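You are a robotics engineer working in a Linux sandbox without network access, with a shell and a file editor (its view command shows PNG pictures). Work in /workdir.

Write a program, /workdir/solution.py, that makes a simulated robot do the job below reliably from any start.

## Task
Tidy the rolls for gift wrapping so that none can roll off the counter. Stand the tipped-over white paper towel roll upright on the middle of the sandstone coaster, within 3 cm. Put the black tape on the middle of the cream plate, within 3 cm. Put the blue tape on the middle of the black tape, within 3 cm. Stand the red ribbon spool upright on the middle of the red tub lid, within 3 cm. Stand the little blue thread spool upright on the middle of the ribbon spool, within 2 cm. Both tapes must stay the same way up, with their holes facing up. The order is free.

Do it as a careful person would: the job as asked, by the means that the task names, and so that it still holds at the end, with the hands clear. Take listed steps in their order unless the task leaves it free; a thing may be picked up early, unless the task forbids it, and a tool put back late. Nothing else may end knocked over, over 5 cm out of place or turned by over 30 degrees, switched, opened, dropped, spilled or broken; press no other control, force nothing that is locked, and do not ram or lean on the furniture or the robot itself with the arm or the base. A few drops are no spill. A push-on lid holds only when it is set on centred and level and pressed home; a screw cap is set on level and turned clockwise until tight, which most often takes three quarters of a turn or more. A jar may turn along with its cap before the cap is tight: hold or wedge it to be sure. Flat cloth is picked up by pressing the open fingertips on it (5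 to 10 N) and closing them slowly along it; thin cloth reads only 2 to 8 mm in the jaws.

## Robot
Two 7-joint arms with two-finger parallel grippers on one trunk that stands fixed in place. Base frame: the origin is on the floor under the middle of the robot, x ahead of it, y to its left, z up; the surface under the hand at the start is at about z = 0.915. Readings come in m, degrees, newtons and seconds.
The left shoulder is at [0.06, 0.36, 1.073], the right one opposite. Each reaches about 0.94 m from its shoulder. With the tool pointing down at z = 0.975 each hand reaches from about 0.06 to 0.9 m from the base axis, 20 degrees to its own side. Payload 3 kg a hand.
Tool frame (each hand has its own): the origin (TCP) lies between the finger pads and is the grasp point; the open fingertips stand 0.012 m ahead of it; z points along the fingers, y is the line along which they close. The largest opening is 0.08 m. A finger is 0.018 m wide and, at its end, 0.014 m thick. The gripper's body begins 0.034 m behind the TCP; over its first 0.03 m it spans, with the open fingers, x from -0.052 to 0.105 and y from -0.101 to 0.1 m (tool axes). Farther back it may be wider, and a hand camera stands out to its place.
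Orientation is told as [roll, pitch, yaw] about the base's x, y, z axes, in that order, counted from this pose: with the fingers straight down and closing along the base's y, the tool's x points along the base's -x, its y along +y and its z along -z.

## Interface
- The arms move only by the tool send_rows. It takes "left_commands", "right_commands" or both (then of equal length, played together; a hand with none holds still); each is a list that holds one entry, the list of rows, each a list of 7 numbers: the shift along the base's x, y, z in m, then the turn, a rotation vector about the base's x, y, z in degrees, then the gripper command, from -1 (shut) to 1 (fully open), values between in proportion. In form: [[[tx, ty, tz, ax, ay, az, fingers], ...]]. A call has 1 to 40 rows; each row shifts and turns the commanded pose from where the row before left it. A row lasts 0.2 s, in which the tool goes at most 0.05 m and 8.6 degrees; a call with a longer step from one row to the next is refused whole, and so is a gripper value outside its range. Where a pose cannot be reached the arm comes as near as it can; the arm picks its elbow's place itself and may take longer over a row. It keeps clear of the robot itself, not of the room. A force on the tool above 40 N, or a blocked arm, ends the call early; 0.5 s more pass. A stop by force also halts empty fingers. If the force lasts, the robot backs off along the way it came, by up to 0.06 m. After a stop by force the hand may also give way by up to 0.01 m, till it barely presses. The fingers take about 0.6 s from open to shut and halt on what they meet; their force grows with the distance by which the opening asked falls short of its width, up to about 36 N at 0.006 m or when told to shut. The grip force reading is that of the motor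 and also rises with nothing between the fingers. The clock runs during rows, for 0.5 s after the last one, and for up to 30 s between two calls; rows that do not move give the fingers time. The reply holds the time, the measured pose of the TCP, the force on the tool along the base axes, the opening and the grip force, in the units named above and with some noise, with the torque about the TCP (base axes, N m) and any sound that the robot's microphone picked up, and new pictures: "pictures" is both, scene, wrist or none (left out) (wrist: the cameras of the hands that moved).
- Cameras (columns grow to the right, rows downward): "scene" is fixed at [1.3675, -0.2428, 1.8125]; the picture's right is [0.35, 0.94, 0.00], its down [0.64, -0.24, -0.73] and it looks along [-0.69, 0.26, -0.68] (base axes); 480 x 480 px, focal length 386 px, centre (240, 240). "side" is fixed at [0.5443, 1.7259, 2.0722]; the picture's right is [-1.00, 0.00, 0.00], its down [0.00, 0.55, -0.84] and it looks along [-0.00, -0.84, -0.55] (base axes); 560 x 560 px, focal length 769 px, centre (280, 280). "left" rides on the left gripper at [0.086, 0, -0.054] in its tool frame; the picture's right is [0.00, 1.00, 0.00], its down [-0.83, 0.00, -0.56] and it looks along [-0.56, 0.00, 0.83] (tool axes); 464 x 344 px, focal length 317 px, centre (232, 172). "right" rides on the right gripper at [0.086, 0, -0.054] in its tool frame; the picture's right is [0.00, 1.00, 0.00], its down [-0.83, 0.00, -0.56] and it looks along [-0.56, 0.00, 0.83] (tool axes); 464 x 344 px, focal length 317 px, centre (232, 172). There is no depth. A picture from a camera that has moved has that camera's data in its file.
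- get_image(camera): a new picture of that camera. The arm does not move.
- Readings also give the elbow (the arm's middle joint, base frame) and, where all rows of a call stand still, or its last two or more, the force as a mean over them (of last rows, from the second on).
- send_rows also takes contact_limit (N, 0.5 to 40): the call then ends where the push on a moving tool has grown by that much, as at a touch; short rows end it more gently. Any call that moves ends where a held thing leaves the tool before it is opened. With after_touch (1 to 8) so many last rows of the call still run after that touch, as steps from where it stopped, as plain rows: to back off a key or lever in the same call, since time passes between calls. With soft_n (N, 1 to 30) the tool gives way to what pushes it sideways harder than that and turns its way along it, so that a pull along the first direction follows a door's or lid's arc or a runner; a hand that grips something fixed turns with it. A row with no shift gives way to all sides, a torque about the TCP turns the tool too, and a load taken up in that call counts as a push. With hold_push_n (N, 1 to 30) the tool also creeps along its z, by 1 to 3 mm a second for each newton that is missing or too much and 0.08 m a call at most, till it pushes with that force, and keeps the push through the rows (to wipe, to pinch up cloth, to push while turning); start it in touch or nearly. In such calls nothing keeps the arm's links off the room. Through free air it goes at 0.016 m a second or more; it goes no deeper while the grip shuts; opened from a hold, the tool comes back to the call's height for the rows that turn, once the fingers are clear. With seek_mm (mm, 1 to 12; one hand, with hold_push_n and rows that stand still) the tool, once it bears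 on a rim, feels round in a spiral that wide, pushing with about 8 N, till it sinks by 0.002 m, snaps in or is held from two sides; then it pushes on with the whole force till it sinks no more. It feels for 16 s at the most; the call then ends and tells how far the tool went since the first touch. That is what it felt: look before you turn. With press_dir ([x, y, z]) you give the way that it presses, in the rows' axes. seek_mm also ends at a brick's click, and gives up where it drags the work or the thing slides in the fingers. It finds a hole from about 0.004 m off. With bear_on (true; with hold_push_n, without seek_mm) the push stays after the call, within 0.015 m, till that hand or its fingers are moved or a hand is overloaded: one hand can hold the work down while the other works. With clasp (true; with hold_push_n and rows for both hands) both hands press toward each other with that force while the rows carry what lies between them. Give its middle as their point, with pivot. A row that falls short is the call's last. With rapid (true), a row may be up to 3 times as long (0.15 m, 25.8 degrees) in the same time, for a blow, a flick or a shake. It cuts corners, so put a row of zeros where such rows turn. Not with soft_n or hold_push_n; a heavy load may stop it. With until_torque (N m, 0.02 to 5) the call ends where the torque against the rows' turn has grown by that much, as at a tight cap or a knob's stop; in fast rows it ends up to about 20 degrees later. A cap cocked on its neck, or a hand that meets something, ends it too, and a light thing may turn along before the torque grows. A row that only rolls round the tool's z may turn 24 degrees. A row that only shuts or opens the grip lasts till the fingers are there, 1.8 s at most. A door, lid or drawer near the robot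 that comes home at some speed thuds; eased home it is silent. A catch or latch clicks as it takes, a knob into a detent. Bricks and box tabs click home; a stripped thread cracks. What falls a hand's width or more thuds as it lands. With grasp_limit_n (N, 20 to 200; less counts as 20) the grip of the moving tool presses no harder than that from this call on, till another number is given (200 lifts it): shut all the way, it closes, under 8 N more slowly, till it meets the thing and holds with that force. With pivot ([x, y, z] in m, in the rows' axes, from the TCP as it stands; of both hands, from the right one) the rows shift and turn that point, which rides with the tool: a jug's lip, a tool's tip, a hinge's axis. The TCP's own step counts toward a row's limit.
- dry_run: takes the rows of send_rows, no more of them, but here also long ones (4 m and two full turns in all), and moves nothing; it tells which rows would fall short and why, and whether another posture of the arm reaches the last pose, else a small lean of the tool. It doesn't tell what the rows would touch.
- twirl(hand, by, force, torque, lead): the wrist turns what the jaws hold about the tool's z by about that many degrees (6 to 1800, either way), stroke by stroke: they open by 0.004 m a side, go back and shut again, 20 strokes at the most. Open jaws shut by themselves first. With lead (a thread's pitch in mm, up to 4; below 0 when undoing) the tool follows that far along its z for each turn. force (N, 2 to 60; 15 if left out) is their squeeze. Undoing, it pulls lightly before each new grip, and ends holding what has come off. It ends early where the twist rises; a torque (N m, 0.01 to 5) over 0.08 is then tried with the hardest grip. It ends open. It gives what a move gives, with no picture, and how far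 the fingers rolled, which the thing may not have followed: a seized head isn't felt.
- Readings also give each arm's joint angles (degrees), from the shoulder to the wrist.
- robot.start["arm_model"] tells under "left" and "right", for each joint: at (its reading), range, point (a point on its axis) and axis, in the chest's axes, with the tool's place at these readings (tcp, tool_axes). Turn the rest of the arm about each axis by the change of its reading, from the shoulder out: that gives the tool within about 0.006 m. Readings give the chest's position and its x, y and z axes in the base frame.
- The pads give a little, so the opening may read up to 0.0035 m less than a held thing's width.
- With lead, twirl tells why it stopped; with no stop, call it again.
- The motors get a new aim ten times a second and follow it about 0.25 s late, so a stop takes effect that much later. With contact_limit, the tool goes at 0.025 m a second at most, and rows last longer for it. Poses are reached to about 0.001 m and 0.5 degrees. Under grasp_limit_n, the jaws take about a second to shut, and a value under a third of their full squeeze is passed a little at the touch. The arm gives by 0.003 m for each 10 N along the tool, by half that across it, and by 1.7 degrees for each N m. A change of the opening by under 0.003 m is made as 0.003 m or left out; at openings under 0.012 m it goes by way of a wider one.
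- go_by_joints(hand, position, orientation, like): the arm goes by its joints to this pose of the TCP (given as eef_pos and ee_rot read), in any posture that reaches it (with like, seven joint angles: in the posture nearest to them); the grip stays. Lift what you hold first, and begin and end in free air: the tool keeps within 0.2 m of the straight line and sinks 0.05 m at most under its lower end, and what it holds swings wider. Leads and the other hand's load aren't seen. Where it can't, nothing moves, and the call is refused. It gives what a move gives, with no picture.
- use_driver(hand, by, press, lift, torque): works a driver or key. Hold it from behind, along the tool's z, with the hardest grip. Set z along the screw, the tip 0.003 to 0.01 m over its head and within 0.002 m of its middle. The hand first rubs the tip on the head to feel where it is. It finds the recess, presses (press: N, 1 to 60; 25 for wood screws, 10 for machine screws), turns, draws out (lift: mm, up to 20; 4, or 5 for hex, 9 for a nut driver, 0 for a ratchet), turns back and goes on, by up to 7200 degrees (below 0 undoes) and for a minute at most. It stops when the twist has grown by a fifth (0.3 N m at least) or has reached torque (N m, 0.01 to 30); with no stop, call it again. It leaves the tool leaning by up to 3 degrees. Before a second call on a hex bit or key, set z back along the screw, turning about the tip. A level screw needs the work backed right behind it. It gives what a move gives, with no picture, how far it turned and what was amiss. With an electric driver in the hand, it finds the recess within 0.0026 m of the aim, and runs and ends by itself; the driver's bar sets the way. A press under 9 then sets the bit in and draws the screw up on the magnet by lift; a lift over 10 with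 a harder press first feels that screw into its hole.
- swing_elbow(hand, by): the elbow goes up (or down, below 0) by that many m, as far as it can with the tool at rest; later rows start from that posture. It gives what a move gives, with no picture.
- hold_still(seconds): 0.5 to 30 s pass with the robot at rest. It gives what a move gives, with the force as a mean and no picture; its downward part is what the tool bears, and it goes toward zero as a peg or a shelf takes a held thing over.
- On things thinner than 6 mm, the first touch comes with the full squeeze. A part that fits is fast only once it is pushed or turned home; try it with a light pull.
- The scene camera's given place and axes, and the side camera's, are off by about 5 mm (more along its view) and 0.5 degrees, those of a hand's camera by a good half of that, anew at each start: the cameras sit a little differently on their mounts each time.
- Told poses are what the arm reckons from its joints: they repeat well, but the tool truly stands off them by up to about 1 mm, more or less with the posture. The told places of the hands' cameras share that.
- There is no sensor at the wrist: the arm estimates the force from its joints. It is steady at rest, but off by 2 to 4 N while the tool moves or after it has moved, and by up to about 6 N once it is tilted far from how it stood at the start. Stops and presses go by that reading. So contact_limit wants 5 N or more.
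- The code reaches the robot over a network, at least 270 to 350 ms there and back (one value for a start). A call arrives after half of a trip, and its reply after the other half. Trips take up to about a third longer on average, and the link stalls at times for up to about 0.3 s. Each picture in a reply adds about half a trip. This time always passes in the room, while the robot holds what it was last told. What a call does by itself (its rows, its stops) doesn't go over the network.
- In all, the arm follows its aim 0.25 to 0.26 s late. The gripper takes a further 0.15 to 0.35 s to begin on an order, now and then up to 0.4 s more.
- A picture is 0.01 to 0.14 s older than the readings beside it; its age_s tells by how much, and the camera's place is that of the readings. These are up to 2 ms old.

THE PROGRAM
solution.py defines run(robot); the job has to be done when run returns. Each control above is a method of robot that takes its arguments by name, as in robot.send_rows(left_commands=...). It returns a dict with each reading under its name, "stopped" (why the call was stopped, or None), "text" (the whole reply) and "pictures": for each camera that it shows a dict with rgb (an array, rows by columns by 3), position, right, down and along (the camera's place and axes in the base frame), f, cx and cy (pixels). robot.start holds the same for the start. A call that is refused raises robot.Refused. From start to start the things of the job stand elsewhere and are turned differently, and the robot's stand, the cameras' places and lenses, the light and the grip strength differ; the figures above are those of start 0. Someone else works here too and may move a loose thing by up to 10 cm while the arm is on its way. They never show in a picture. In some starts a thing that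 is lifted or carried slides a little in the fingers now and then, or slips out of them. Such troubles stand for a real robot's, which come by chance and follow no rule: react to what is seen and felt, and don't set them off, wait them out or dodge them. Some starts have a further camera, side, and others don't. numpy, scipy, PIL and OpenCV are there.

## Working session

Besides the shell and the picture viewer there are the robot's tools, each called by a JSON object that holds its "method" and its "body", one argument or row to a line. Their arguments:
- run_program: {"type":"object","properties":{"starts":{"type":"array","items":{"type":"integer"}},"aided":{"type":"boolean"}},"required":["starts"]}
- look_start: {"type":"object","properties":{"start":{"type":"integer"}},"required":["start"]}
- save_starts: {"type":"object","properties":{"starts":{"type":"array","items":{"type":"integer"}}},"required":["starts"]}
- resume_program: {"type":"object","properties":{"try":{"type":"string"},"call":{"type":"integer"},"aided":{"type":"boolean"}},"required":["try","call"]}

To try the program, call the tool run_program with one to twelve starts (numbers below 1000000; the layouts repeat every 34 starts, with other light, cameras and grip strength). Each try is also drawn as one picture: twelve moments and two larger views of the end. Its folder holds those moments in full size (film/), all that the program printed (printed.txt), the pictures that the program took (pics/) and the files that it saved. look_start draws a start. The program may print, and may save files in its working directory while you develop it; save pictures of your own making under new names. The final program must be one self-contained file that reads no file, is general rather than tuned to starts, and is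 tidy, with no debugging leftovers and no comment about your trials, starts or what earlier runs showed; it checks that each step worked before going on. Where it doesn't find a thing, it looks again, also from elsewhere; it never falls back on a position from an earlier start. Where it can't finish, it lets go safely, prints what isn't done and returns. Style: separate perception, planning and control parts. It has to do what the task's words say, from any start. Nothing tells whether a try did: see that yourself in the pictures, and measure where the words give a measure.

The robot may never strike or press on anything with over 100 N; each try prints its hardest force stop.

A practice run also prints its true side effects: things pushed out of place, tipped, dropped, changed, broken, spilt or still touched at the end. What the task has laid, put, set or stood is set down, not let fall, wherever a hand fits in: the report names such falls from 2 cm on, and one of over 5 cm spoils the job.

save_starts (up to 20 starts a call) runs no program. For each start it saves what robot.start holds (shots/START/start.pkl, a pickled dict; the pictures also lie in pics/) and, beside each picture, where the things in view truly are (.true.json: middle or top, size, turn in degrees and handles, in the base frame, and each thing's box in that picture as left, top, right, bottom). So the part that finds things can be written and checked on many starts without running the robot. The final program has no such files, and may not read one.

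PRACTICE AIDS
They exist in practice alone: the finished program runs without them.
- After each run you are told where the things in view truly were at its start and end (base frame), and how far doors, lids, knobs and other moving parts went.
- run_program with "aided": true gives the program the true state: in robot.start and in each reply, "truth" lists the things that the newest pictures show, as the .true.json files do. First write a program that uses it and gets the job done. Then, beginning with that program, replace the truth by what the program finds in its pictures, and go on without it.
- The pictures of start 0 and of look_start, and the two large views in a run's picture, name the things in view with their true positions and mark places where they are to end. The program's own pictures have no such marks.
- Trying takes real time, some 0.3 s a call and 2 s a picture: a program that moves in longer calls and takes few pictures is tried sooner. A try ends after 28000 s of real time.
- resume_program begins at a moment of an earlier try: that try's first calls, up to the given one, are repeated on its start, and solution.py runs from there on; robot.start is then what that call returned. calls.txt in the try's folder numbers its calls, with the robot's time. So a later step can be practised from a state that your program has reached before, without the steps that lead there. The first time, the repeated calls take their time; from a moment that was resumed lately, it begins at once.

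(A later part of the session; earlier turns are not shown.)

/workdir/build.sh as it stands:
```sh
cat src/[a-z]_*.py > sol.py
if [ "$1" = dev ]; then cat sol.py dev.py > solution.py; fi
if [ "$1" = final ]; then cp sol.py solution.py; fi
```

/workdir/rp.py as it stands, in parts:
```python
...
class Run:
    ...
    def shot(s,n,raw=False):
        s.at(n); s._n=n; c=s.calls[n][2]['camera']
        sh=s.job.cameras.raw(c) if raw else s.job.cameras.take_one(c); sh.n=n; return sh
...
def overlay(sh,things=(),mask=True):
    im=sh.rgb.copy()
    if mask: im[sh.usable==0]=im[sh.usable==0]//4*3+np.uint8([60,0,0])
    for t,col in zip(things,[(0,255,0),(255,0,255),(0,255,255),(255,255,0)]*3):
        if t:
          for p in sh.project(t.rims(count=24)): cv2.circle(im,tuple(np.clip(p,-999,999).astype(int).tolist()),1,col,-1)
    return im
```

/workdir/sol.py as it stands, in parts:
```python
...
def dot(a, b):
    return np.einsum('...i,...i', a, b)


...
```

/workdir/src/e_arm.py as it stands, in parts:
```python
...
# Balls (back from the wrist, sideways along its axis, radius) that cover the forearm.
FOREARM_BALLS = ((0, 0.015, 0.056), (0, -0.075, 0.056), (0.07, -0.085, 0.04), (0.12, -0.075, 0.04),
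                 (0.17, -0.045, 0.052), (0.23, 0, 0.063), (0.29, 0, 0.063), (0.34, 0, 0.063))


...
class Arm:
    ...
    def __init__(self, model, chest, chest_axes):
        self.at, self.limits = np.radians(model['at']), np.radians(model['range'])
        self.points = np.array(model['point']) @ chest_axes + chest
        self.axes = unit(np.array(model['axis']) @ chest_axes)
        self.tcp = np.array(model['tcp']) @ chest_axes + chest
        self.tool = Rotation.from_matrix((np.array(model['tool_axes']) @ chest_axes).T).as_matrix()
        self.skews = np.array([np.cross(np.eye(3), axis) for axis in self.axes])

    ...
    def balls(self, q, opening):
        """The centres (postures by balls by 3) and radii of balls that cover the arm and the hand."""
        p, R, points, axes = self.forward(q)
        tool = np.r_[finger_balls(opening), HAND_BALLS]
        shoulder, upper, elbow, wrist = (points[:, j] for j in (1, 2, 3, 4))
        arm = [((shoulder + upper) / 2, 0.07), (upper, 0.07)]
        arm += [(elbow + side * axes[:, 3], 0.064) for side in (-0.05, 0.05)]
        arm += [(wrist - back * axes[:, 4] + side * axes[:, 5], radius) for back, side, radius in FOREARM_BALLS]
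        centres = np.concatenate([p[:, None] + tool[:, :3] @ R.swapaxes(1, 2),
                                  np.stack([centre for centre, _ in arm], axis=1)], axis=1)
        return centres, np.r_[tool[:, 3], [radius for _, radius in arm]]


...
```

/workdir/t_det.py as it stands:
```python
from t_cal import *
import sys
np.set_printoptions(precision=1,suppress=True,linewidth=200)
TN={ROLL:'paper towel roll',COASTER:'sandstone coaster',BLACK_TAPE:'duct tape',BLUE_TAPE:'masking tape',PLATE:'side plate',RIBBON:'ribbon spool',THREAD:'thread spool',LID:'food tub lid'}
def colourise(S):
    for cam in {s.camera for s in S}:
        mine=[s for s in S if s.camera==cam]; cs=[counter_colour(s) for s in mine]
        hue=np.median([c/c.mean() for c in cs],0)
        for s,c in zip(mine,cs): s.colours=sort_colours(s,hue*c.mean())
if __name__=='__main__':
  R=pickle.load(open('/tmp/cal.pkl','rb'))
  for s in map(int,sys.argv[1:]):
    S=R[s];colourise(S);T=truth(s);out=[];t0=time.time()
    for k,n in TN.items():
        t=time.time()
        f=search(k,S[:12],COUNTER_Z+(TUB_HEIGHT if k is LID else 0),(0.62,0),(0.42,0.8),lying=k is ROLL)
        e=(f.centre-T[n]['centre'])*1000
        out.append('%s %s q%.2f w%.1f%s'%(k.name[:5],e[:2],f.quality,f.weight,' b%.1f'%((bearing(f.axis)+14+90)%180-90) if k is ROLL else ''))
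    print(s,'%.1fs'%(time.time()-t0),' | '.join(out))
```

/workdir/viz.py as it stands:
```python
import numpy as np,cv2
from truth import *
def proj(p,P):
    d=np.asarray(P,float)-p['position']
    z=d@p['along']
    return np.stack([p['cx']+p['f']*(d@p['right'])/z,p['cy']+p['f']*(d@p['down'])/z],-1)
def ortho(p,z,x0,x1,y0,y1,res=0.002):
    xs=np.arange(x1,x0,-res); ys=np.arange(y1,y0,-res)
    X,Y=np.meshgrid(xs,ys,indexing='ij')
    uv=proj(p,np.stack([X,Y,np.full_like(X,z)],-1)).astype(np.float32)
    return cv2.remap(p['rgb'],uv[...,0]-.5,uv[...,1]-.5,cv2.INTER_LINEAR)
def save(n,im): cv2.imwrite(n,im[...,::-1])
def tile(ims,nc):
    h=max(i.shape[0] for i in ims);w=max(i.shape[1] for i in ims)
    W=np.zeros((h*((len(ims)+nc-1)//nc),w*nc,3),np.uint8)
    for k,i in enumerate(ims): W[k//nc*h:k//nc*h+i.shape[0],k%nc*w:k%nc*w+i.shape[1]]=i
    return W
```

View /tmp/a.png

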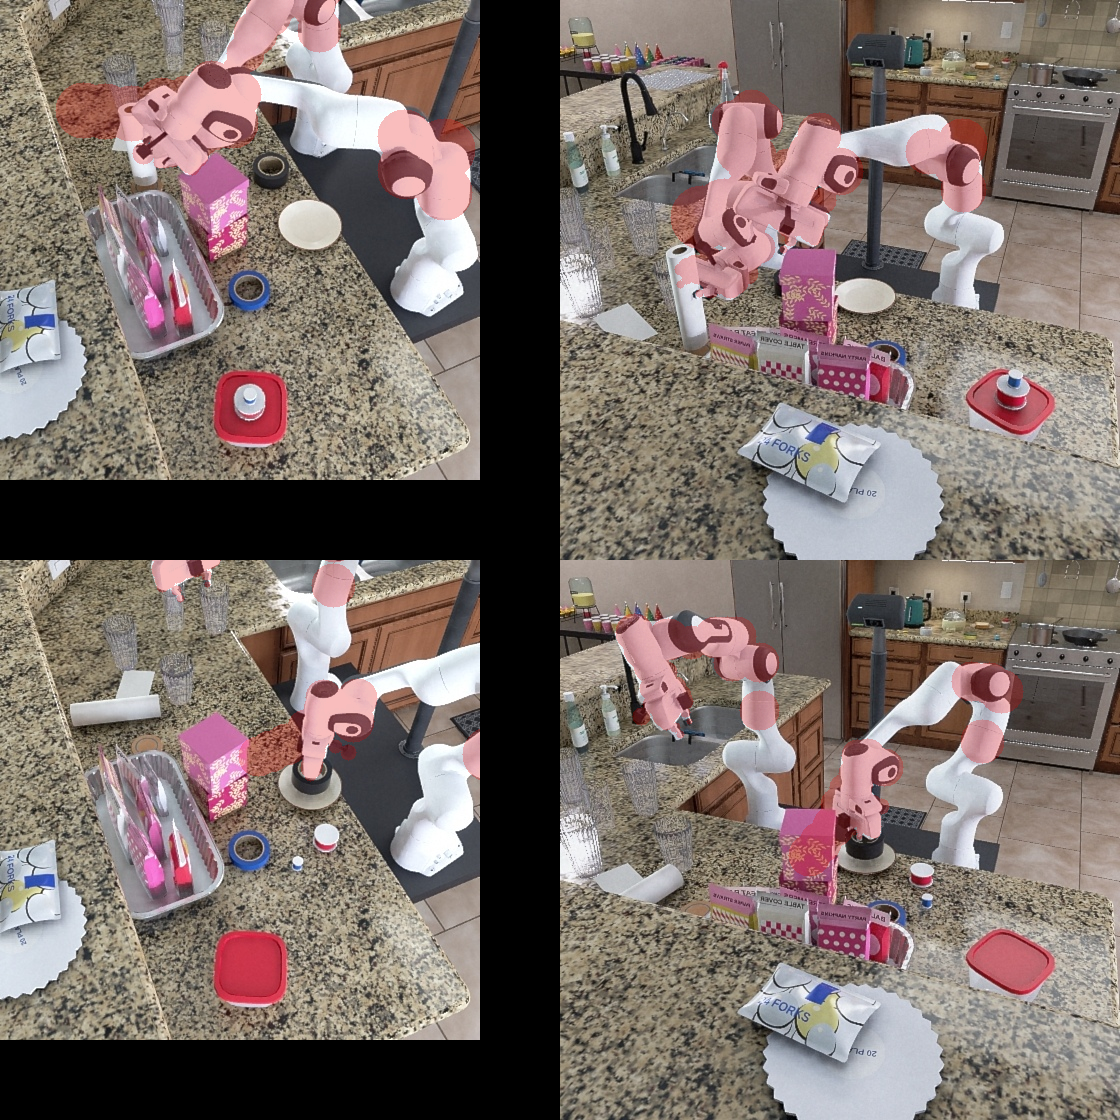

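```bash
cd /workdir && python - <<'EOF'
def sub(f,a,b):
    s=open(f).read(); assert s.count(a)==1,(f,a,s.count(a)); open(f,'w').write(s.replace(a,b))
f='/workdir/src/e_arm.py'
sub(f,'''        arm += [(wrist - back * axes[:, 4] + side * axes[:, 5], radius) for back, side, radius in FOREARM_BALLS]
''','''        forearm = axes[:, 4] * np.sign(dot(axes[:, 4], elbow - wrist))[:, None]
        arm += [(wrist + back * forearm + side * axes[:, 5], radius) for back, side, radius in FOREARM_BALLS]
''')
sub(f,'''FOREARM_BALLS = ((0, 0.015, 0.056), (0, -0.075, 0.056), (0.07, -0.085, 0.04), (0.12, -0.075, 0.04),
                 (0.17, -0.045, 0.052), (0.23, 0, 0.063), (0.29, 0, 0.063), (0.34, 0, 0.063))
''','''FOREARM_BALLS = ((0, 0.015, 0.056), (0, -0.075, 0.056), (0.07, -0.085, 0.04), (0.12, -0.075, 0.04),
                 (0.17, -0.045, 0.052), (0.23, 0, 0.063), (0.29, 0, 0.063), (0.34, 0, 0.063))
''')
EOF
sh build.sh dev; cat > t1.py <<'EOF'
from rp import *
r=Run('006',1); ims=[]
for n in (26,27,282,283,40,41):
    ims.append(overlay(r.shot(n,True)))
save('/tmp/a.png',tile(ims,3))
EOF
python t1.py
```

```text
(no output)
```

View /tmp/a.png

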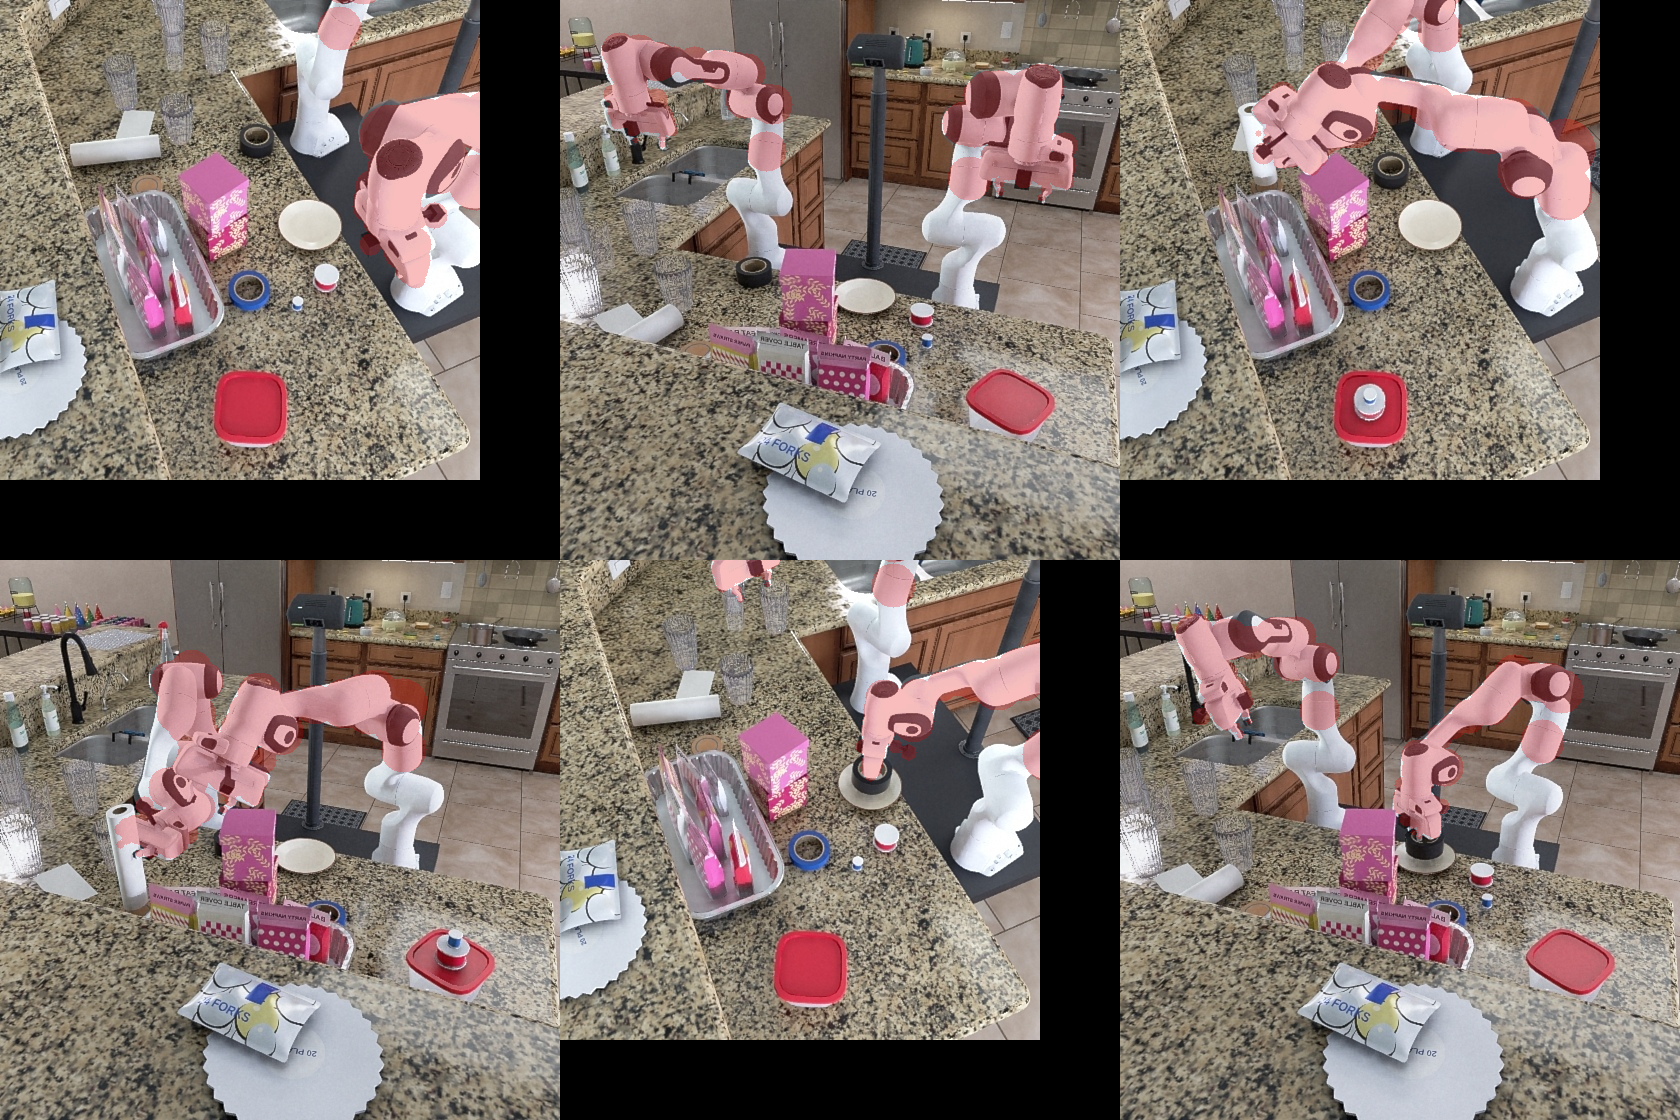

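```bash
cd /workdir && python - <<'EOF'
def sub(f,a,b):
    s=open(f).read(); assert s.count(a)==1,(f,a,s.count(a)); open(f,'w').write(s.replace(a,b))
f='/workdir/src/e_arm.py'
sub(f,'''        forearm = axes[:, 4] * np.sign(dot(axes[:, 4], elbow - wrist))[:, None]
        arm += [(wrist + back * forearm + side * axes[:, 5], radius) for back, side, radius in FOREARM_BALLS]
''','''        arm += [(wrist + self.mirror * (back * axes[:, 4] + side * axes[:, 5]), radius)
                for back, side, radius in FOREARM_BALLS]
''')
sub(f,'''        self.skews =''','''        self.mirror = np.sign(self.axes[4] @ (self.points[3] - self.points[4]))
        self.skews =''')
EOF
sh build.sh dev; time python t_plan.py 1 2 3 4 5 6 2>&1 | cut -c1-200
```

```text
1 black l 13 2 10 2.5s [   0.    0. -110.] [ 0. 48.  5.] [ 41.  26.  31. 106. -17.  52. -30.] -> [  0.  -0. -35.] [ 27. -23.  25. 160.  14.  41.   5.] [101, 101, 101, 98]
1 blue  l 11 1 8 1.6s [  0.   0. -10.] [ -0. -46.   5.] [ 13.   8.  -7. 131.   1.  41.  -5.] -> [  0.  -0. -70.] [ 32. -23.   4. 156.   2.  47. -36.] [102, 102, 102, 102]
1 ribbo l 12 1 9 2.0s [ -0.  12. -10.] [-1.  0.  7.] [ 13. -23.  -3. 162.  -2.  53.   1.] -> [  0.  12. 110.] [ -7.  28. -18.  85.  22.  71.  78.] [106, 106, 107, 107]
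1 threa l 12 1 10 1.4s [  0.   0. -30.] [0. 0. 3.] [  9. -10.  -7. 153.  -2.  37. -27.] -> [  0.  -0. -15.] [ -3.  27. -21.  82.  10.  73. -39.] [96, 96, 111, 111]
1 paper r 16 1 11 2.7s [ -0.  -6. -14.] [-19.  -0.   8.] [ 4. 28. -6. 98.  2. 48. 12.] -> [  0.  84. -74.] [-14.  42.  10.  76.  68. 103.  60.] [108, 108, 111, 111]
2 black l 10 2 8 2.1s [   0.    0. -110.] [ 0. 48.  5.] [ 37.  24.  28. 108. -14.  51. -38.] -> [  0.  -0. -50.] [ 24.  -3.  20. 142.   2.  41.  -7.] [98, 98, 98, 98]
2 blue  l 11 1 8 1.4s [  0.   0. -10.] [ -0. -46.   5.] [  5.  12. -10. 126.   3.  43. -18.] -> [  0.  -0. -40.] [ 24.  -5.   9. 138.   1.  47.  -8.] [102, 102, 102, 102]
2 ribbo l 12 1 9 3.5s [   0.  -20. -110.] [2. 0. 7.] [  42.  -19.  -38.  157.   11.   44. -113.] -> [  0. -20. -35.] [ 16.  46. -41.  67.  47.  66. -62.] [106, 106, 107, 107]
2 threa l 14 1 12 2.5s [ -0. -20. -70.] [1. 0. 3.] [ 32. -82. -82. 158. -61.  76. -64.] -> [  0. -20. -25.] [ 132.  -63. -103.   66.  -56.   70.  -11.] [96, 96, 111, 111]
2 paper r 16 1 13 2.5s [ -0.  -6. -14.] [-19.  -0.   8.] [  4.  38. -12.  82.   8.  55.   5.] -> [  0.  84. 151.] [  35.   -3.  -12.  139. -116.   61.  -39.] [114, 114, 114, 111]
3 black r 10 1 8 1.7s [ 0.  0. 30.] [ -0. -48.   5.] [  8.  -4.  -0. 144.  -0.  40. -22.] -> [-0. -0. 90.] [ 29.  14.  19. 119.  -6.  47. -38.] [98, 98, 98, 98]
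3 blue  l 10 1 8 1.5s [  0.   0. -10.] [ -0. -46.   5.] [  7.  20.  -1. 113.   1.  47.  -4.] -> [  0.  -0. -40.] [ 18.   4.  10. 127.  -1.  49. -11.] [102, 102, 102, 102]
3 ribbo l 12 1 9 2.0s [ 0. 34. 10.] [-4.  0.  6.] [ -4.  31. -14.  93.   2.  90.  -9.] -> [   0.   34. -125.] [  -8.   54.    3.   48.  -32.   58. -119.] [106, 106, 107, 107]
3 threa l 15 1 12 2.0s [ -0.  34. -10.] [-2.  0.  2.] [ -5.  13.  -3. 121. -10.  79. -14.] -> [   0.   34. -130.] [ -12.   52.   10.   49.  -36.   59. -124.] [105, 105, 111, 111]
3 paper r 24 2 15 4.2s [  0.  12. 166.] [57.  0. 18.] [  -3.   48.   -1.   66.   -2.   54. -168.] -> [ -0. -78.  31.] [ -19.    6.   27.  119.  131.   29. -143.] [108, 108, 115, 115]
4 black r 10 1 8 1.8s [ 0.  0. 50.] [-0. 48.  5.] [ 19. -15.  -2. 156.  -1.  39. -32.] -> [-0. -0. 65.] [ 32.   1.  12. 137.  -0.  42. -21.] [98, 98, 98, 98]
4 blue  l 11 1 8 1.7s [  0.   0. -10.] [ -0. -46.   5.] [  8.   5.  -4. 135.   1.  40.  -6.] -> [  0.  -0. -40.] [ 27.  -7.  16. 140.   3.  47.   1.] [102, 102, 102, 102]
4 ribbo l 11 1 9 1.9s [ -0.  12. -50.] [-1.  0.  7.] [ 23. -21.  -2. 160.  -8.  52. -23.] -> [  0.  12. -65.] [ 11.  35. -12.  72.  -4.  79. -63.] [106, 106, 107, 107]
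4 threa l 13 1 11 1.7s [  0.   0. -50.] [0. 0. 3.] [ 13. -28. -47. 162. -31.  42. -56.] -> [  0.  -0. -20.] [ 19.  32. -25.  76.  13.  75. -27.] [100, 100, 111, 111]
4 paper r 18 1 16 2.7s [ -0.  -6. -14.] [1. 0. 6.] [ -2.  47. -16.  68.  13.  61.  -4.] -> [   0.   84. -134.] [-12. -21. -21. 161.  91.  72.  39.] [109, 109, 109, 109]
5 black r 10 1 9 1.9s [ 0.  0. 30.] [-0. 48.  5.] [  8. -19. -11. 160.  -6.  39. -28.] -> [-0. -0. 45.] [ 30.   8.  15. 128.  -3.  44.   3.] [98, 98, 98, 98]
5 blue  l 11 1 8 1.8s [  0.   0. -50.] [-0. 46.  5.] [ 14.  15.   5. 121.  -2.  44. -29.] -> [  0.  -0. -50.] [ 27. -10.  20. 143.   5.  47.  -7.] [102, 102, 102, 102]
5 ribbo l 9 1 7 1.4s [  0.   0. -10.] [0. 0. 7.] [  8. -11. -11. 152.  -3.  38. -10.] -> [ 0. -0.  5.] [  5.  22. -13.  93.   5.  66.  -5.] [107, 107, 107, 107]
5 threa l 13 1 10 2.0s [ 0. 24. 10.] [-1.  0.  3.] [  2. -22. -11. 161.  -4.  65.   5.] -> [  0.  24. 100.] [ -1.  21. -14.  91.  30.  73.  76.] [96, 96, 111, 111]
5 paper r 14 1 11 2.7s [ -0.  -6. -14.] [1. 0. 6.] [  2.  45. -16.  72.  12.  59.  -0.] -> [   0.   84. -119.] [  5. -14.  -3. 155. 111.  65.  36.] [108, 108, 109, 109]
6 black r 10 1 8 2.1s [ 0.  0. 30.] [  0. -48.   5.] [ 28. -14.  -4. 156.  -2.  39.  -5.] -> [-0. -0. 90.] [ 49.  15.  12. 119.  -4.  47. -26.] [98, 98, 98, 98]
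6 blue  l 10 1 8 1.6s [  0.   0. -30.] [  0. -46.   5.] [  2.  13.   3. 123.  -1.  43. -24.] -> [  0.  -0. -60.] [ 14. -17.  13. 150.   5.  47. -37.] [102, 102, 102, 102]
6 ribbo l 10 1 8 1.4s [ -0. -10. -10.] [1. 0. 7.] [ -3.  -0.  -8. 143.   8.  28. -28.] -> [  0. -10.   5.] [-10.  46.  -9.  57.   9.  68. -13.] [107, 107, 107, 107]
6 threa l 13 1 11 3.1s [ 0. 24. 10.] [-1.  0.  3.] [-17.  -4. -26. 143. -16.  62. -22.] -> [   0.   24. -140.] [ -16.   36.    4.   73.  -17.   51. -145.] [96, 96, 111, 111]
6 paper r 17 1 13 2.6s [ -0.  -6. -14.] [-19.  -0.   8.] [ 13.  39. -18.  82.  12.  55.   7.] -> [  0.  84. 166.] [  43.   24.  -33.  105. -131.   33.  -27.] [115, 115, 115, 111]
real	1m12.602s
user	1m11.874s
sys	0m0.271s
```

```bash
cd /workdir && (nohup sh -c 'for i in $(seq 1 400); do echo $(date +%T) $(free -m | sed -n 2p) $(ps -e | grep -c python); sleep 20; done' > /tmp/mem.log 2>&1 &) ; df -h /workdir | tail -1; du -sh runs
```

```text
/dev/vda        252G  2.2G   79G   3% /
441M	runs
```

{"method": "run_program", "body": {
  "starts": [13,14,15,16,17,18,19,20,21,22],
  "aided": true
}}

```text
start 13: the program ran to its end; ended at 489 s after 267 calls; force stops 0; side effects: none; picture: runs/007_start13/film.png
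truly, at the start (base frame, m): paper towel roll middle [0.819, -0.478, 0.951], turned 76.0 degrees; sandstone coaster middle [0.627, -0.23, 0.918], turned 0.0 degrees; duct tape middle [0.402, -0.377, 0.939], turned -119.0 degrees; side plate middle [0.425, 0.007, 0.924], turned 155.0 degrees; masking tape middle [0.519, 0.306, 0.927], turned 2.0 degrees; ribbon spool middle [0.393, 0.5, 0.935], turned -23.0 degrees; food tub lid middle [0.842, 0.405, 1.013], turned -147.0 degrees; thread spool middle [0.394, 0.308, 0.931], turned -83.0 degrees; gift box lid middle [0.642, -0.041, 1.174], turned -72.0 degrees; pink gift box middle [0.642, -0.041, 1.118], turned -72.0 degrees; gift box lid middle [0.638, -0.045, 1.038], turned -81.0 degrees; pink gift box middle [0.638, -0.045, 0.981], turned -81.0 degrees; cake candles pack middle [0.806, -0.09, 1.008], turned -84.0 degrees; ribbed tumbler middle [0.6, -0.488, 0.989], turned -14.0 degrees; treat bags pack middle [0.855, -0.12, 1.02], turned -76.0 degrees; balloons pack middle [0.82, 0.17, 1.024], turned -100.0 degrees
truly, at the end (base frame, m): paper towel roll middle [0.628, -0.232, 1.062], turned 14.0 degrees; sandstone coaster middle [0.627, -0.23, 0.918], turned 0.0 degrees; duct tape middle [0.426, 0.005, 0.946], turned -119.0 degrees; side plate middle [0.425, 0.007, 0.924], turned 155.0 degrees; masking tape middle [0.429, 0.004, 0.982], turned -25.0 degrees; ribbon spool middle [0.842, 0.406, 1.038], turned 22.0 degrees; food tub lid middle [0.842, 0.405, 1.013], turned -147.0 degrees; thread spool middle [0.842, 0.408, 1.074], turned 7.0 degrees; ribbed tumbler middle [0.6, -0.488, 0.989], turned -14.0 degrees
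Done: the black tape upright on the middle of the plate
Done: the blue tape upright on the middle of the black tape
Done: the ribbon spool upright on the middle of the tub lid
Done: the thread spool upright on the middle of the ribbon spool
Done: the paper towel roll upright on the middle of the coaster

start 14: the program ran to its end; ended at 348 s after 194 calls; force stops 0; side effects: none; picture: runs/007_start14/film.png
truly, at the start (base frame, m): paper towel roll middle [0.769, -0.378, 0.951], turned 76.0 degrees; sandstone coaster middle [0.501, -0.181, 0.918], turned -78.0 degrees; duct tape middle [0.325, -0.151, 0.939], turned 109.0 degrees; side plate middle [0.337, 0.111, 0.924], turned -74.0 degrees; masking tape middle [0.493, 0.324, 0.927], turned 180.0 degrees; ribbon spool middle [0.517, 0.459, 0.935], turned -122.0 degrees; food tub lid middle [0.769, 0.54, 1.013], turned 125.0 degrees; thread spool middle [0.32, 0.618, 0.931], turned -9.0 degrees; gift box lid middle [0.592, 0.059, 1.174], turned -72.0 degrees; pink gift box middle [0.592, 0.059, 1.118], turned -72.0 degrees; gift box lid middle [0.588, 0.055, 1.038], turned -81.0 degrees; pink gift box middle [0.588, 0.055, 0.981], turned -81.0 degrees; cake candles pack middle [0.756, 0.01, 1.008], turned -84.0 degrees; treat bags pack middle [0.805, -0.02, 1.02], turned -76.0 degrees; streamers pack middle [0.807, 0.14, 1.036], turned -90.0 degrees; balloons pack middle [0.77, 0.27, 1.024], turned -100.0 degrees
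truly, at the end (base frame, m): paper towel roll middle [0.499, -0.183, 1.062], turned -31.0 degrees; sandstone coaster middle [0.501, -0.181, 0.918], turned -78.0 degrees; duct tape middle [0.335, 0.11, 0.946], turned -172.0 degrees; side plate middle [0.337, 0.111, 0.924], turned -74.0 degrees; masking tape middle [0.337, 0.111, 0.982], turned 163.0 degrees; ribbon spool middle [0.766, 0.539, 1.038], turned -107.0 degrees; food tub lid middle [0.769, 0.54, 1.013], turned 125.0 degrees; thread spool middle [0.766, 0.54, 1.074], turned -25.0 degrees; ribbed tumbler middle [0.305, -0.685, 1.001], turned -47.0 degrees; ribbed tumbler middle [0.55, -0.388, 0.989], turned -14.0 degrees
truly, parts that move: outlet reset button slides from 0 (shut) to 4 (open) mm: 0 at the start, 0 to 0 on the way, 0 at the end
Done: the black tape upright on the middle of the plate
Done: the blue tape upright on the middle of the black tape
Done: the ribbon spool upright on the middle of the tub lid
Done: the thread spool upright on the middle of the ribbon spool
Done: the paper towel roll upright on the middle of the coaster

start 15: the program ran to its end; ended at 348 s after 193 calls; force stops 0; side effects: none; picture: runs/007_start15/film.png
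truly, at the start (base frame, m): paper towel roll middle [0.919, -0.428, 0.951], turned 76.0 degrees; sandstone coaster middle [0.675, -0.236, 0.918], turned 167.0 degrees; duct tape middle [0.496, -0.195, 0.939], turned -10.0 degrees; side plate middle [0.466, 0.096, 0.924], turned -86.0 degrees; masking tape middle [0.64, 0.339, 0.927], turned -151.0 degrees; ribbon spool middle [0.419, 0.249, 0.935], turned 96.0 degrees; food tub lid middle [0.879, 0.461, 1.013], turned 150.0 degrees; thread spool middle [0.531, 0.545, 0.931], turned -105.0 degrees; gift box lid middle [0.742, 0.009, 1.174], turned -72.0 degrees; pink gift box middle [0.742, 0.009, 1.118], turned -72.0 degrees; gift box lid middle [0.738, 0.005, 1.038], turned -81.0 degrees; pink gift box middle [0.738, 0.005, 0.981], turned -81.0 degrees; ribbed tumbler middle [0.7, -0.438, 0.989], turned -14.0 degrees; cake candles pack middle [0.906, -0.04, 1.008], turned -84.0 degrees; treat bags pack middle [0.955, -0.07, 1.02], turned -76.0 degrees
truly, at the end (base frame, m): paper towel roll middle [0.672, -0.236, 1.062], turned 59.0 degrees; sandstone coaster middle [0.675, -0.236, 0.918], turned 167.0 degrees; duct tape middle [0.467, 0.096, 0.945], turned 4.0 degrees; side plate middle [0.466, 0.096, 0.924], turned -86.0 degrees; masking tape middle [0.468, 0.096, 0.982], turned -179.0 degrees; ribbon spool middle [0.875, 0.461, 1.038], turned -174.0 degrees; food tub lid middle [0.879, 0.461, 1.013], turned 150.0 degrees; thread spool middle [0.874, 0.461, 1.074], turned 135.0 degrees; ribbed tumbler middle [0.455, -0.735, 1.001], turned -47.0 degrees
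Done: the black tape upright on the middle of the plate
Done: the blue tape upright on the middle of the black tape
Done: the ribbon spool upright on the middle of the tub lid
Done: the thread spool upright on the middle of the ribbon spool
Done: the paper towel roll upright on the middle of the coaster

start 16: the program ran to its end; ended at 383 s after 214 calls; force stops 0; side effects: none; picture: runs/007_start16/film.png
truly, at the start (base frame, m): paper towel roll middle [0.769, -0.378, 0.951], turned 76.0 degrees; sandstone coaster middle [0.532, -0.165, 0.918], turned 14.0 degrees; duct tape middle [0.342, -0.172, 0.939], turned -91.0 degrees; side plate middle [0.377, 0.064, 0.924], turned 17.0 degrees; masking tape middle [0.495, 0.39, 0.927], turned -97.0 degrees; ribbon spool middle [0.354, 0.314, 0.935], turned 93.0 degrees; food tub lid middle [0.773, 0.498, 1.013], turned 64.0 degrees; thread spool middle [0.499, 0.518, 0.931], turned -139.0 degrees; gift box lid middle [0.592, 0.059, 1.174], turned -72.0 degrees; pink gift box middle [0.592, 0.059, 1.118], turned -72.0 degrees; gift box lid middle [0.588, 0.055, 1.038], turned -81.0 degrees; cake candles pack middle [0.756, 0.01, 1.008], turned -84.0 degrees; pink gift box middle [0.588, 0.055, 0.981], turned -81.0 degrees; treat bags pack middle [0.805, -0.02, 1.02], turned -76.0 degrees; balloons pack middle [0.77, 0.27, 1.024], turned -100.0 degrees; ribbed tumbler middle [0.55, -0.388, 0.989], turned -14.0 degrees
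truly, at the end (base frame, m): paper towel roll middle [0.529, -0.162, 1.062], turned 134.0 degrees; sandstone coaster middle [0.532, -0.165, 0.918], turned 14.0 degrees; duct tape middle [0.377, 0.062, 0.946], turned -47.0 degrees; side plate middle [0.377, 0.064, 0.924], turned 17.0 degrees; masking tape middle [0.377, 0.061, 0.982], turned -157.0 degrees; ribbon spool middle [0.77, 0.499, 1.038], turned -177.0 degrees; food tub lid middle [0.773, 0.498, 1.013], turned 64.0 degrees; thread spool middle [0.771, 0.5, 1.074], turned -170.0 degrees; ribbed tumbler middle [0.305, -0.685, 1.001], turned -47.0 degrees; ribbed tumbler middle [0.55, -0.388, 0.989], turned -14.0 degrees
truly, parts that move: outlet reset button slides from 0 (shut) to 4 (open) mm: 0 at the start, 0 to 0 on the way, 0 at the end
255 s: the paper towel roll is not where it was
284 s: the paper towel roll is not where it was
Done: the black tape upright on the middle of the plate
Done: the blue tape upright on the middle of the black tape
Done: the ribbon spool upright on the middle of the tub lid
Done: the thread spool upright on the middle of the ribbon spool
Done: the paper towel roll upright on the middle of the coaster

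start 17: the program ran to its end; ended at 326 s after 174 calls; force stops 0; side effects: ribbon spool tipped; picture: runs/007_start17/film.png
truly, at the start (base frame, m): paper towel roll middle [0.919, -0.428, 0.951], turned 76.0 degrees; sandstone coaster middle [0.554, -0.336, 0.918], turned -63.0 degrees; duct tape middle [0.6, -0.16, 0.939], turned 80.0 degrees; side plate middle [0.499, 0.084, 0.924], turned -109.0 degrees; masking tape middle [0.731, 0.317, 0.927], turned 180.0 degrees; ribbon spool middle [0.439, 0.487, 0.935], turned -172.0 degrees; food tub lid middle [0.837, 0.504, 1.013], turned 41.0 degrees; thread spool middle [0.604, 0.414, 0.931], turned 27.0 degrees; gift box lid middle [0.742, 0.009, 1.174], turned -72.0 degrees; pink gift box middle [0.742, 0.009, 1.118], turned -72.0 degrees; gift box lid middle [0.738, 0.005, 1.038], turned -81.0 degrees; pink gift box middle [0.738, 0.005, 0.981], turned -81.0 degrees
truly, at the end (base frame, m): paper towel roll middle [0.549, -0.339, 1.062], turned 45.0 degrees; sandstone coaster middle [0.554, -0.336, 0.918], turned -63.0 degrees; duct tape middle [0.498, 0.084, 0.946], turned 110.0 degrees; side plate middle [0.499, 0.084, 0.924], turned -109.0 degrees; masking tape middle [0.497, 0.085, 0.982], turned 163.0 degrees; ribbon spool middle [0.604, 0.492, 0.949], turned -152.0 degrees; food tub lid middle [0.837, 0.504, 1.013], turned 41.0 degrees; thread spool middle [0.604, 0.414, 0.931], turned 27.0 degrees; ribbed tumbler middle [0.455, -0.735, 1.001], turned -47.0 degrees
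122 s: the blue tape slipped
216 s: the ribbon spool slipped
241 s: there is no way to move the ribbon spool
241 s: there is no way to move the ribbon spool
241 s: there is no way to move the ribbon spool
241 s: there is no way to move the ribbon spool
241 s: there is no way to move the ribbon spool
241 s: there is no way to move the ribbon spool
241 s: there is no way to move the ribbon spool
Done: the black tape upright on the middle of the plate
Done: the blue tape upright on the middle of the black tape
NOT done: the ribbon spool upright on the middle of the tub lid
NOT done: the thread spool upright on the middle of the ribbon spool
Done: the paper towel roll upright on the middle of the coaster

start 18: the program ran to its end; ended at 529 s after 273 calls; force stops 0; side effects: none; picture: runs/007_start18/film.png
truly, at the start (base frame, m): paper towel roll middle [0.819, -0.478, 0.951], turned 76.0 degrees; sandstone coaster middle [0.596, -0.243, 0.918], turned 84.0 degrees; duct tape middle [0.416, -0.277, 0.939], turned 125.0 degrees; side plate middle [0.449, -0.032, 0.924], turned 82.0 degrees; masking tape middle [0.55, 0.279, 0.927], turned 33.0 degrees; ribbon spool middle [0.355, 0.428, 0.935], turned 0.0 degrees; food tub lid middle [0.839, 0.477, 1.013], turned 160.0 degrees; thread spool middle [0.511, 0.552, 0.931], turned 134.0 degrees; gift box lid middle [0.642, -0.041, 1.174], turned -72.0 degrees; pink gift box middle [0.642, -0.041, 1.118], turned -72.0 degrees; gift box lid middle [0.638, -0.045, 1.038], turned -81.0 degrees; pink gift box middle [0.638, -0.045, 0.981], turned -81.0 degrees; cake candles pack middle [0.806, -0.09, 1.008], turned -84.0 degrees; ribbed tumbler middle [0.6, -0.488, 0.989], turned -14.0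 degrees; treat bags pack middle [0.855, -0.12, 1.02], turned -76.0 degrees; paper straws pack middle [0.92, -0.105, 1.041], turned -94.0 degrees
truly, at the end (base frame, m): paper towel roll middle [0.819, -0.478, 0.951], turned 76.0 degrees; sandstone coaster middle [0.596, -0.243, 0.918], turned 84.0 degrees; duct tape middle [0.448, -0.032, 0.945], turned 170.0 degrees; side plate middle [0.449, -0.032, 0.924], turned 82.0 degrees; masking tape middle [0.447, -0.031, 0.982], turned -12.0 degrees; ribbon spool middle [0.837, 0.464, 1.038], turned -90.0 degrees; food tub lid middle [0.839, 0.477, 1.013], turned 160.0 degrees; thread spool middle [0.837, 0.464, 1.074], turned 134.0 degrees; ribbed tumbler middle [0.6, -0.488, 0.989], turned -14.0 degrees
70 s: the black tape slipped
313 s: the paper towel roll is not where it was
337 s: the paper towel roll is not where it was
366 s: the paper towel roll is not where it was
389 s: the paper towel roll is not where it was
418 s: the paper towel roll is not where it was
442 s: the paper towel roll is not where it was
471 s: the paper towel roll is not where it was
494 s: the paper towel roll is not where it was
Done: the black tape upright on the middle of the plate
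Done: the blue tape upright on the middle of the black tape
Done: the ribbon spool upright on the middle of the tub lid
Done: the thread spool upright on the middle of the ribbon spool
NOT done: the paper towel roll upright on the middle of the coaster

start 19: the program ran to its end; ended at 471 s after 262 calls; force stops 0; side effects: none; picture: runs/007_start19/film.png
truly, at the start (base frame, m): paper towel roll middle [0.819, -0.478, 0.951], turned 76.0 degrees; sandstone coaster middle [0.437, -0.431, 0.918], turned -126.0 degrees; duct tape middle [0.388, -0.102, 0.939], turned -15.0 degrees; side plate middle [0.396, 0.091, 0.924], turned -1.0 degrees; masking tape middle [0.546, 0.268, 0.927], turned -179.0 degrees; ribbon spool middle [0.331, 0.317, 0.935], turned 106.0 degrees; food tub lid middle [0.76, 0.413, 1.013], turned -77.0 degrees; thread spool middle [0.442, 0.354, 0.931], turned 95.0 degrees; gift box lid middle [0.642, -0.041, 1.174], turned -72.0 degrees; pink gift box middle [0.642, -0.041, 1.118], turned -72.0 degrees; gift box lid middle [0.638, -0.045, 1.038], turned -81.0 degrees; pink gift box middle [0.638, -0.045, 0.981], turned -81.0 degrees; food tub middle [0.76, 0.413, 0.961], turned -77.0 degrees; balloons pack middle [0.82, 0.17, 1.024], turned -100.0 degrees; cake candles pack middle [0.806, -0.09, 1.008], turned -84.0 degrees; ribbed tumbler middle [0.6, -0.488, 0.989], turned -14.0 degrees
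truly, at the end (base frame, m): paper towel roll middle [0.437, -0.434, 1.062], turned 29.0 degrees; sandstone coaster middle [0.437, -0.431, 0.918], turned -126.0 degrees; duct tape middle [0.395, 0.09, 0.946], turned 49.0 degrees; side plate middle [0.396, 0.091, 0.924], turned -1.0 degrees; masking tape middle [0.396, 0.088, 0.982], turned 155.0 degrees; ribbon spool middle [0.76, 0.411, 1.038], turned 40.0 degrees; food tub lid middle [0.76, 0.412, 1.013], turned -77.0 degrees; thread spool middle [0.761, 0.411, 1.074], turned 104.0 degrees; ribbed tumbler middle [0.6, -0.488, 0.989], turned -14.0 degrees
65 s: the black tape is not where it was
345 s: the paper towel roll is not where it was
370 s: the paper towel roll is not where it was
Done: the black tape upright on the middle of the plate
Done: the blue tape upright on the middle of the black tape
Done: the ribbon spool upright on the middle of the tub lid
Done: the thread spool upright on the middle of the ribbon spool
Done: the paper towel roll upright on the middle of the coaster

start 20: the program ran to its end; ended at 337 s after 193 calls; force stops 0; side effects: none; picture: runs/007_start20/film.png
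truly, at the start (base frame, m): paper towel roll middle [0.869, -0.478, 0.951], turned 76.0 degrees; sandstone coaster middle [0.57, -0.199, 0.918], turned -52.0 degrees; duct tape middle [0.48, -0.424, 0.939], turned -90.0 degrees; side plate middle [0.449, 0.041, 0.924], turned -69.0 degrees; masking tape middle [0.668, 0.13, 0.927], turned 6.0 degrees; ribbon spool middle [0.636, 0.397, 0.935], turned -71.0 degrees; food tub lid middle [0.826, 0.425, 1.013], turned 11.0 degrees; thread spool middle [0.424, 0.419, 0.931], turned -104.0 degrees; gift box lid middle [0.692, -0.041, 1.174], turned -72.0 degrees; pink gift box middle [0.692, -0.041, 1.118], turned -72.0 degrees; gift box lid middle [0.688, -0.045, 1.038], turned -81.0 degrees; pink gift box middle [0.688, -0.045, 0.981], turned -81.0 degrees; ribbed tumbler middle [0.65, -0.488, 0.989], turned -14.0 degrees; cake candles pack middle [0.856, -0.09, 1.008], turned -84.0 degrees; treat bags pack middle [0.905, -0.12, 1.02], turned -76.0 degrees
truly, at the end (base frame, m): paper towel roll middle [0.568, -0.2, 1.062], turned 60.0 degrees; sandstone coaster middle [0.57, -0.199, 0.918], turned -52.0 degrees; duct tape middle [0.449, 0.04, 0.946], turned -28.0 degrees; side plate middle [0.449, 0.041, 0.924], turned -69.0 degrees; masking tape middle [0.456, 0.035, 0.982], turned -15.0 degrees; ribbon spool middle [0.822, 0.426, 1.038], turned -71.0 degrees; food tub lid middle [0.826, 0.425, 1.013], turned 11.0 degrees; thread spool middle [0.821, 0.428, 1.074], turned 166.0 degrees
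Done: the black tape upright on the middle of the plate
Done: the blue tape upright on the middle of the black tape
Done: the ribbon spool upright on the middle of the tub lid
Done: the thread spool upright on the middle of the ribbon spool
Done: the paper towel roll upright on the middle of the coaster

start 21: the program ran to its end; ended at 344 s after 195 calls; force stops 0; side effects: none; picture: runs/007_start21/film.png
truly, at the start (base frame, m): paper towel roll middle [0.869, -0.428, 0.951], turned 76.0 degrees; sandstone coaster middle [0.513, -0.47, 0.918], turned -178.0 degrees; duct tape middle [0.487, -0.245, 0.939], turned -50.0 degrees; side plate middle [0.446, 0.207, 0.924], turned -3.0 degrees; masking tape middle [0.66, 0.301, 0.927], turned 14.0 degrees; ribbon spool middle [0.51, 0.503, 0.935], turned -160.0 degrees; food tub lid middle [0.788, 0.523, 1.013], turned -58.0 degrees; thread spool middle [0.558, 0.405, 0.931], turned -109.0 degrees; gift box lid middle [0.692, 0.009, 1.174], turned -72.0 degrees; pink gift box middle [0.692, 0.009, 1.118], turned -72.0 degrees; gift box lid middle [0.688, 0.005, 1.038], turned -81.0 degrees; pink gift box middle [0.688, 0.005, 0.981], turned -81.0 degrees; cake candles pack middle [0.856, -0.04, 1.008], turned -84.0 degrees; treat bags pack middle [0.905, -0.07, 1.02], turned -76.0 degrees; ribbed tumbler middle [0.65, -0.438, 0.989], turned -14.0 degrees; paper straws pack middle [0.97, -0.055, 1.041], turned -94.0 degrees
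truly, at the end (base frame, m): paper towel roll middle [0.513, -0.476, 1.062], turned -42.0 degrees; sandstone coaster middle [0.513, -0.47, 0.918], turned -178.0 degrees; duct tape middle [0.446, 0.205, 0.946], turned 5.0 degrees; side plate middle [0.446, 0.207, 0.924], turned -3.0 degrees; masking tape middle [0.444, 0.203, 0.982], turned 30.0 degrees; ribbon spool middle [0.785, 0.522, 1.038], turned -161.0 degrees; food tub lid middle [0.788, 0.523, 1.013], turned -58.0 degrees; thread spool middle [0.783, 0.521, 1.074], turned -109.0 degrees; ribbed tumbler middle [0.405, -0.735, 1.001], turned -47.0 degrees
239 s: the left hand did not arrive (out of reach)
Done: the black tape upright on the middle of the plate
Done: the blue tape upright on the middle of the black tape
Done: the ribbon spool upright on the middle of the tub lid
Done: the thread spool upright on the middle of the ribbon spool
Done: the paper towel roll upright on the middle of the coaster

start 22: the program ran to its end; ended at 689 s after 385 calls; force stops 0; side effects: side plate broken; picture: runs/007_start22/film.png
truly, at the start (base frame, m): paper towel roll middle [0.869, -0.428, 0.951], turned 76.0 degrees; sandstone coaster middle [0.685, -0.231, 0.918], turned 176.0 degrees; duct tape middle [0.412, -0.27, 0.939], turned 171.0 degrees; side plate middle [0.448, 0.067, 0.924], turned -90.0 degrees; masking tape middle [0.671, 0.449, 0.927], turned 175.0 degrees; ribbon spool middle [0.413, 0.413, 0.935], turned -142.0 degrees; food tub lid middle [0.848, 0.476, 1.013], turned 154.0 degrees; thread spool middle [0.542, 0.27, 0.931], turned -179.0 degrees; gift box lid middle [0.692, 0.009, 1.174], turned -72.0 degrees; pink gift box middle [0.692, 0.009, 1.118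], turned -72.0 degrees; gift box lid middle [0.688, 0.005, 1.038], turned -81.0 degrees; pink gift box middle [0.688, 0.005, 0.981], turned -81.0 degrees; cake candles pack middle [0.856, -0.04, 1.008], turned -84.0 degrees; ribbed tumbler middle [0.65, -0.438, 0.989], turned -14.0 degrees; treat bags pack middle [0.905, -0.07, 1.02], turned -76.0 degrees; balloons pack middle [0.87, 0.22, 1.024], turned -100.0 degrees
truly, at the end (base frame, m): paper towel roll middle [0.684, -0.231, 1.062], turned 4.0 degrees; sandstone coaster middle [0.685, -0.231, 0.918], turned 176.0 degrees; duct tape middle [0.66, 0.29, 0.939], turned -111.0 degrees; side plate middle [7.348, -57.699, -60.009], turned -96.0 degrees; masking tape middle [0.671, 0.449, 0.927], turned 175.0 degrees; ribbon spool middle [0.848, 0.478, 1.038], turned 127.0 degrees; food tub lid middle [0.848, 0.476, 1.013], turned 154.0 degrees; thread spool middle [0.848, 0.478, 1.074], turned -135.0 degrees; ribbed tumbler middle [0.405, -0.735, 1.001], turned -47.0 degrees
93 s: the plate is not where it was
100 s: the black tape slipped
169 s: the plate is nowhere to be seen
226 s: the plate is nowhere to be seen
283 s: the plate is nowhere to be seen
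414 s: the black tape is not where it was
525 s: the left hand did not arrive (out of reach)
532 s: the left hand did not arrive (out of reach)
587 s: the left hand did not arrive (out of reach)
588 s: the left hand did not arrive (out of reach)
NOT done: the black tape upright on the middle of the plate
NOT done: the blue tape upright on the middle of the black tape
Done: the ribbon spool upright on the middle of the tub lid
Done: the thread spool upright on the middle of the ribbon spool
Done: the paper towel roll upright on the middle of the coaster
```

```bash
cd /workdir; sort -k4 -n /tmp/mem.log | tail -2; awk '$1>36 && $1<104' runs/007_start22/log.txt | cut -c1-200 | tail -32; grep -n "sound\|Sound" runs/007_start22/calls.txt | head; sed -n 36,48p runs/007_start22/calls.txt | cut -c1-300
```

```text
08:38:18 Mem: 3984 1465 2449 13 293 2519 21
08:43:39 Mem: 3984 1466 2470 13 272 2517 21
  36.7   viewpoint left plate -> <(444 481 1314)(-41 3 -38)> 0.3s
  58.8   #28 send l 8 (443 481 1315) (-41 4 -38) q (-10 0 -18 82 19 135 -55) F (-1 -0 0) w 80.0/0 
  58.8 pick right black tape 
  61.7   #29 send r 10 (437 -311 1044) (-0 0 30) q (10 -28 -3 151 -2 57 -21) F (-1 -1 1) w 58.0/0 
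  61.7   track black tape [ri30] -> <black tape (413 -270 939) l0 b0 q0.84 w0.69 err(1 0 0) t0> 0.0s
  64.0   #31 send r 4 (437 -311 990) (-0 0 30) q (10 -23 -3 155 -2 47 -21) F (0 -0 2) w 58.0/0 
  64.0   track black tape [ri32] -> <black tape (413 -270 939) l0 b0 q0.86 w0.54 err(1 0 0) t0> 0.0s
  65.6   #33 send r 1 (437 -311 981) (0 0 30) q (10 -22 -3 156 -1 46 -21) F (0 -0 3) w 58.0/0 
  68.5   #34 send r 10 (438 -311 945) (-0 -0 30) q (10 -17 -3 158 -1 38 -22) F (-1 1 1) w 58.0/0 
  70.2   #35 send r 1 (438 -311 944) (0 -0 30) q (11 -17 -3 158 -1 38 -22) F (-2 1 1) w 18.1/37 
  71.7   #36 send r 3 (437 -311 974) (-0 -0 30) q (10 -21 -3 157 -2 44 -22) F (0 1 -3) w 17.8/38 
  71.7 line_up right plate
  71.7   best_release right -> [6.83 <(483 35 951)(-0 -0 45)>] 0.5s
  76.5   #37 send r 17 (483 36 981) (0 -0 45) q (29 11 14 118 -3 50 0) F (-0 -2 -1) w 17.0/38 
  76.5   track plate [le38 ri39 sc40 si41] -> <plate (389 201 924) l0 b0 q0.94 w1.96 err(-0 4 -0) t0> 0.0s
  76.5   track plate [le42 ri43 sc44 si45] -> <plate (389 200 924) l0 b0 q0.96 w1.96 err(-0 3 -0) t0> 0.0s
  76.5   best_release right -> [7.07 <(430 177 951)(0 -0 60)>] 0.4s
  83.5   #46 send r 6 (432 177 980) (-0 -0 60) q (38 24 19 101 -10 56 1) F (-1 -0 -2) w 17.0/38 
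  83.5   track plate [le47 ri48 sc49 si50] -> None 0.1s
  83.5   track plate [le51 ri52 sc53 si54] -> None 0.1s
  83.5   viewpoint left plate -> <(575 378 1313)(-0 -5 -136)> 0.2s
  92.7   #55 send l 16 (575 378 1313) (-0 -4 -137) q (2 -2 -5 85 2 101 -139) F (-1 1 -1) w 80.0/0 
  92.7   track plate [le56 ri57 sc58 si59] -> None 0.1s
  92.7   track plate [le60 ri61 sc62 si63] -> None 0.1s
  92.7 SETBACK in line_up the plate is not where it was
  92.7 put_aside right
  92.7   best_release right -> [6.76 <(482 -113 944)(-0 -0 60)>] 0.4s
  99.9   #64 send r 13 (457 26 981) (0 -0 60) q (27 7 17 124 -3 49 -14) F (1 1 1) w 0.0/30 stopped in row 7 (right hand): the held thing left the tool; the comma
  99.9 SETBACK in put_aside the black tape slipped
  99.9 let_go right <black tape (415 49 939) l0 b-30 q0.86 w0.54 err(17 -44 0) t0>
 101.5   #65 send r 1 (457 26 981) (0 -0 60) q (27 7 17 124 -3 49 -14) F (0 1 1) w 50.4/0 
 103.3   #66 send r 4 (457 25 1041) (0 -0 60) q (27 3 18 120 -1 57 -16) F (-1 0 -1) w 50.4/0 
36 71.7 s send_rows
37 76.5 s send_rows
38 76.9 s get_image
39 77.4 s get_image
40 78.0 s get_image
41 78.5 s get_image
42 79.2 s get_image
43 79.7 s get_image
44 80.3 s get_image
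45 80.8 s get_image
46 83.5 s send_rows
47 83.9 s get_image
48 84.4 s get_image
```

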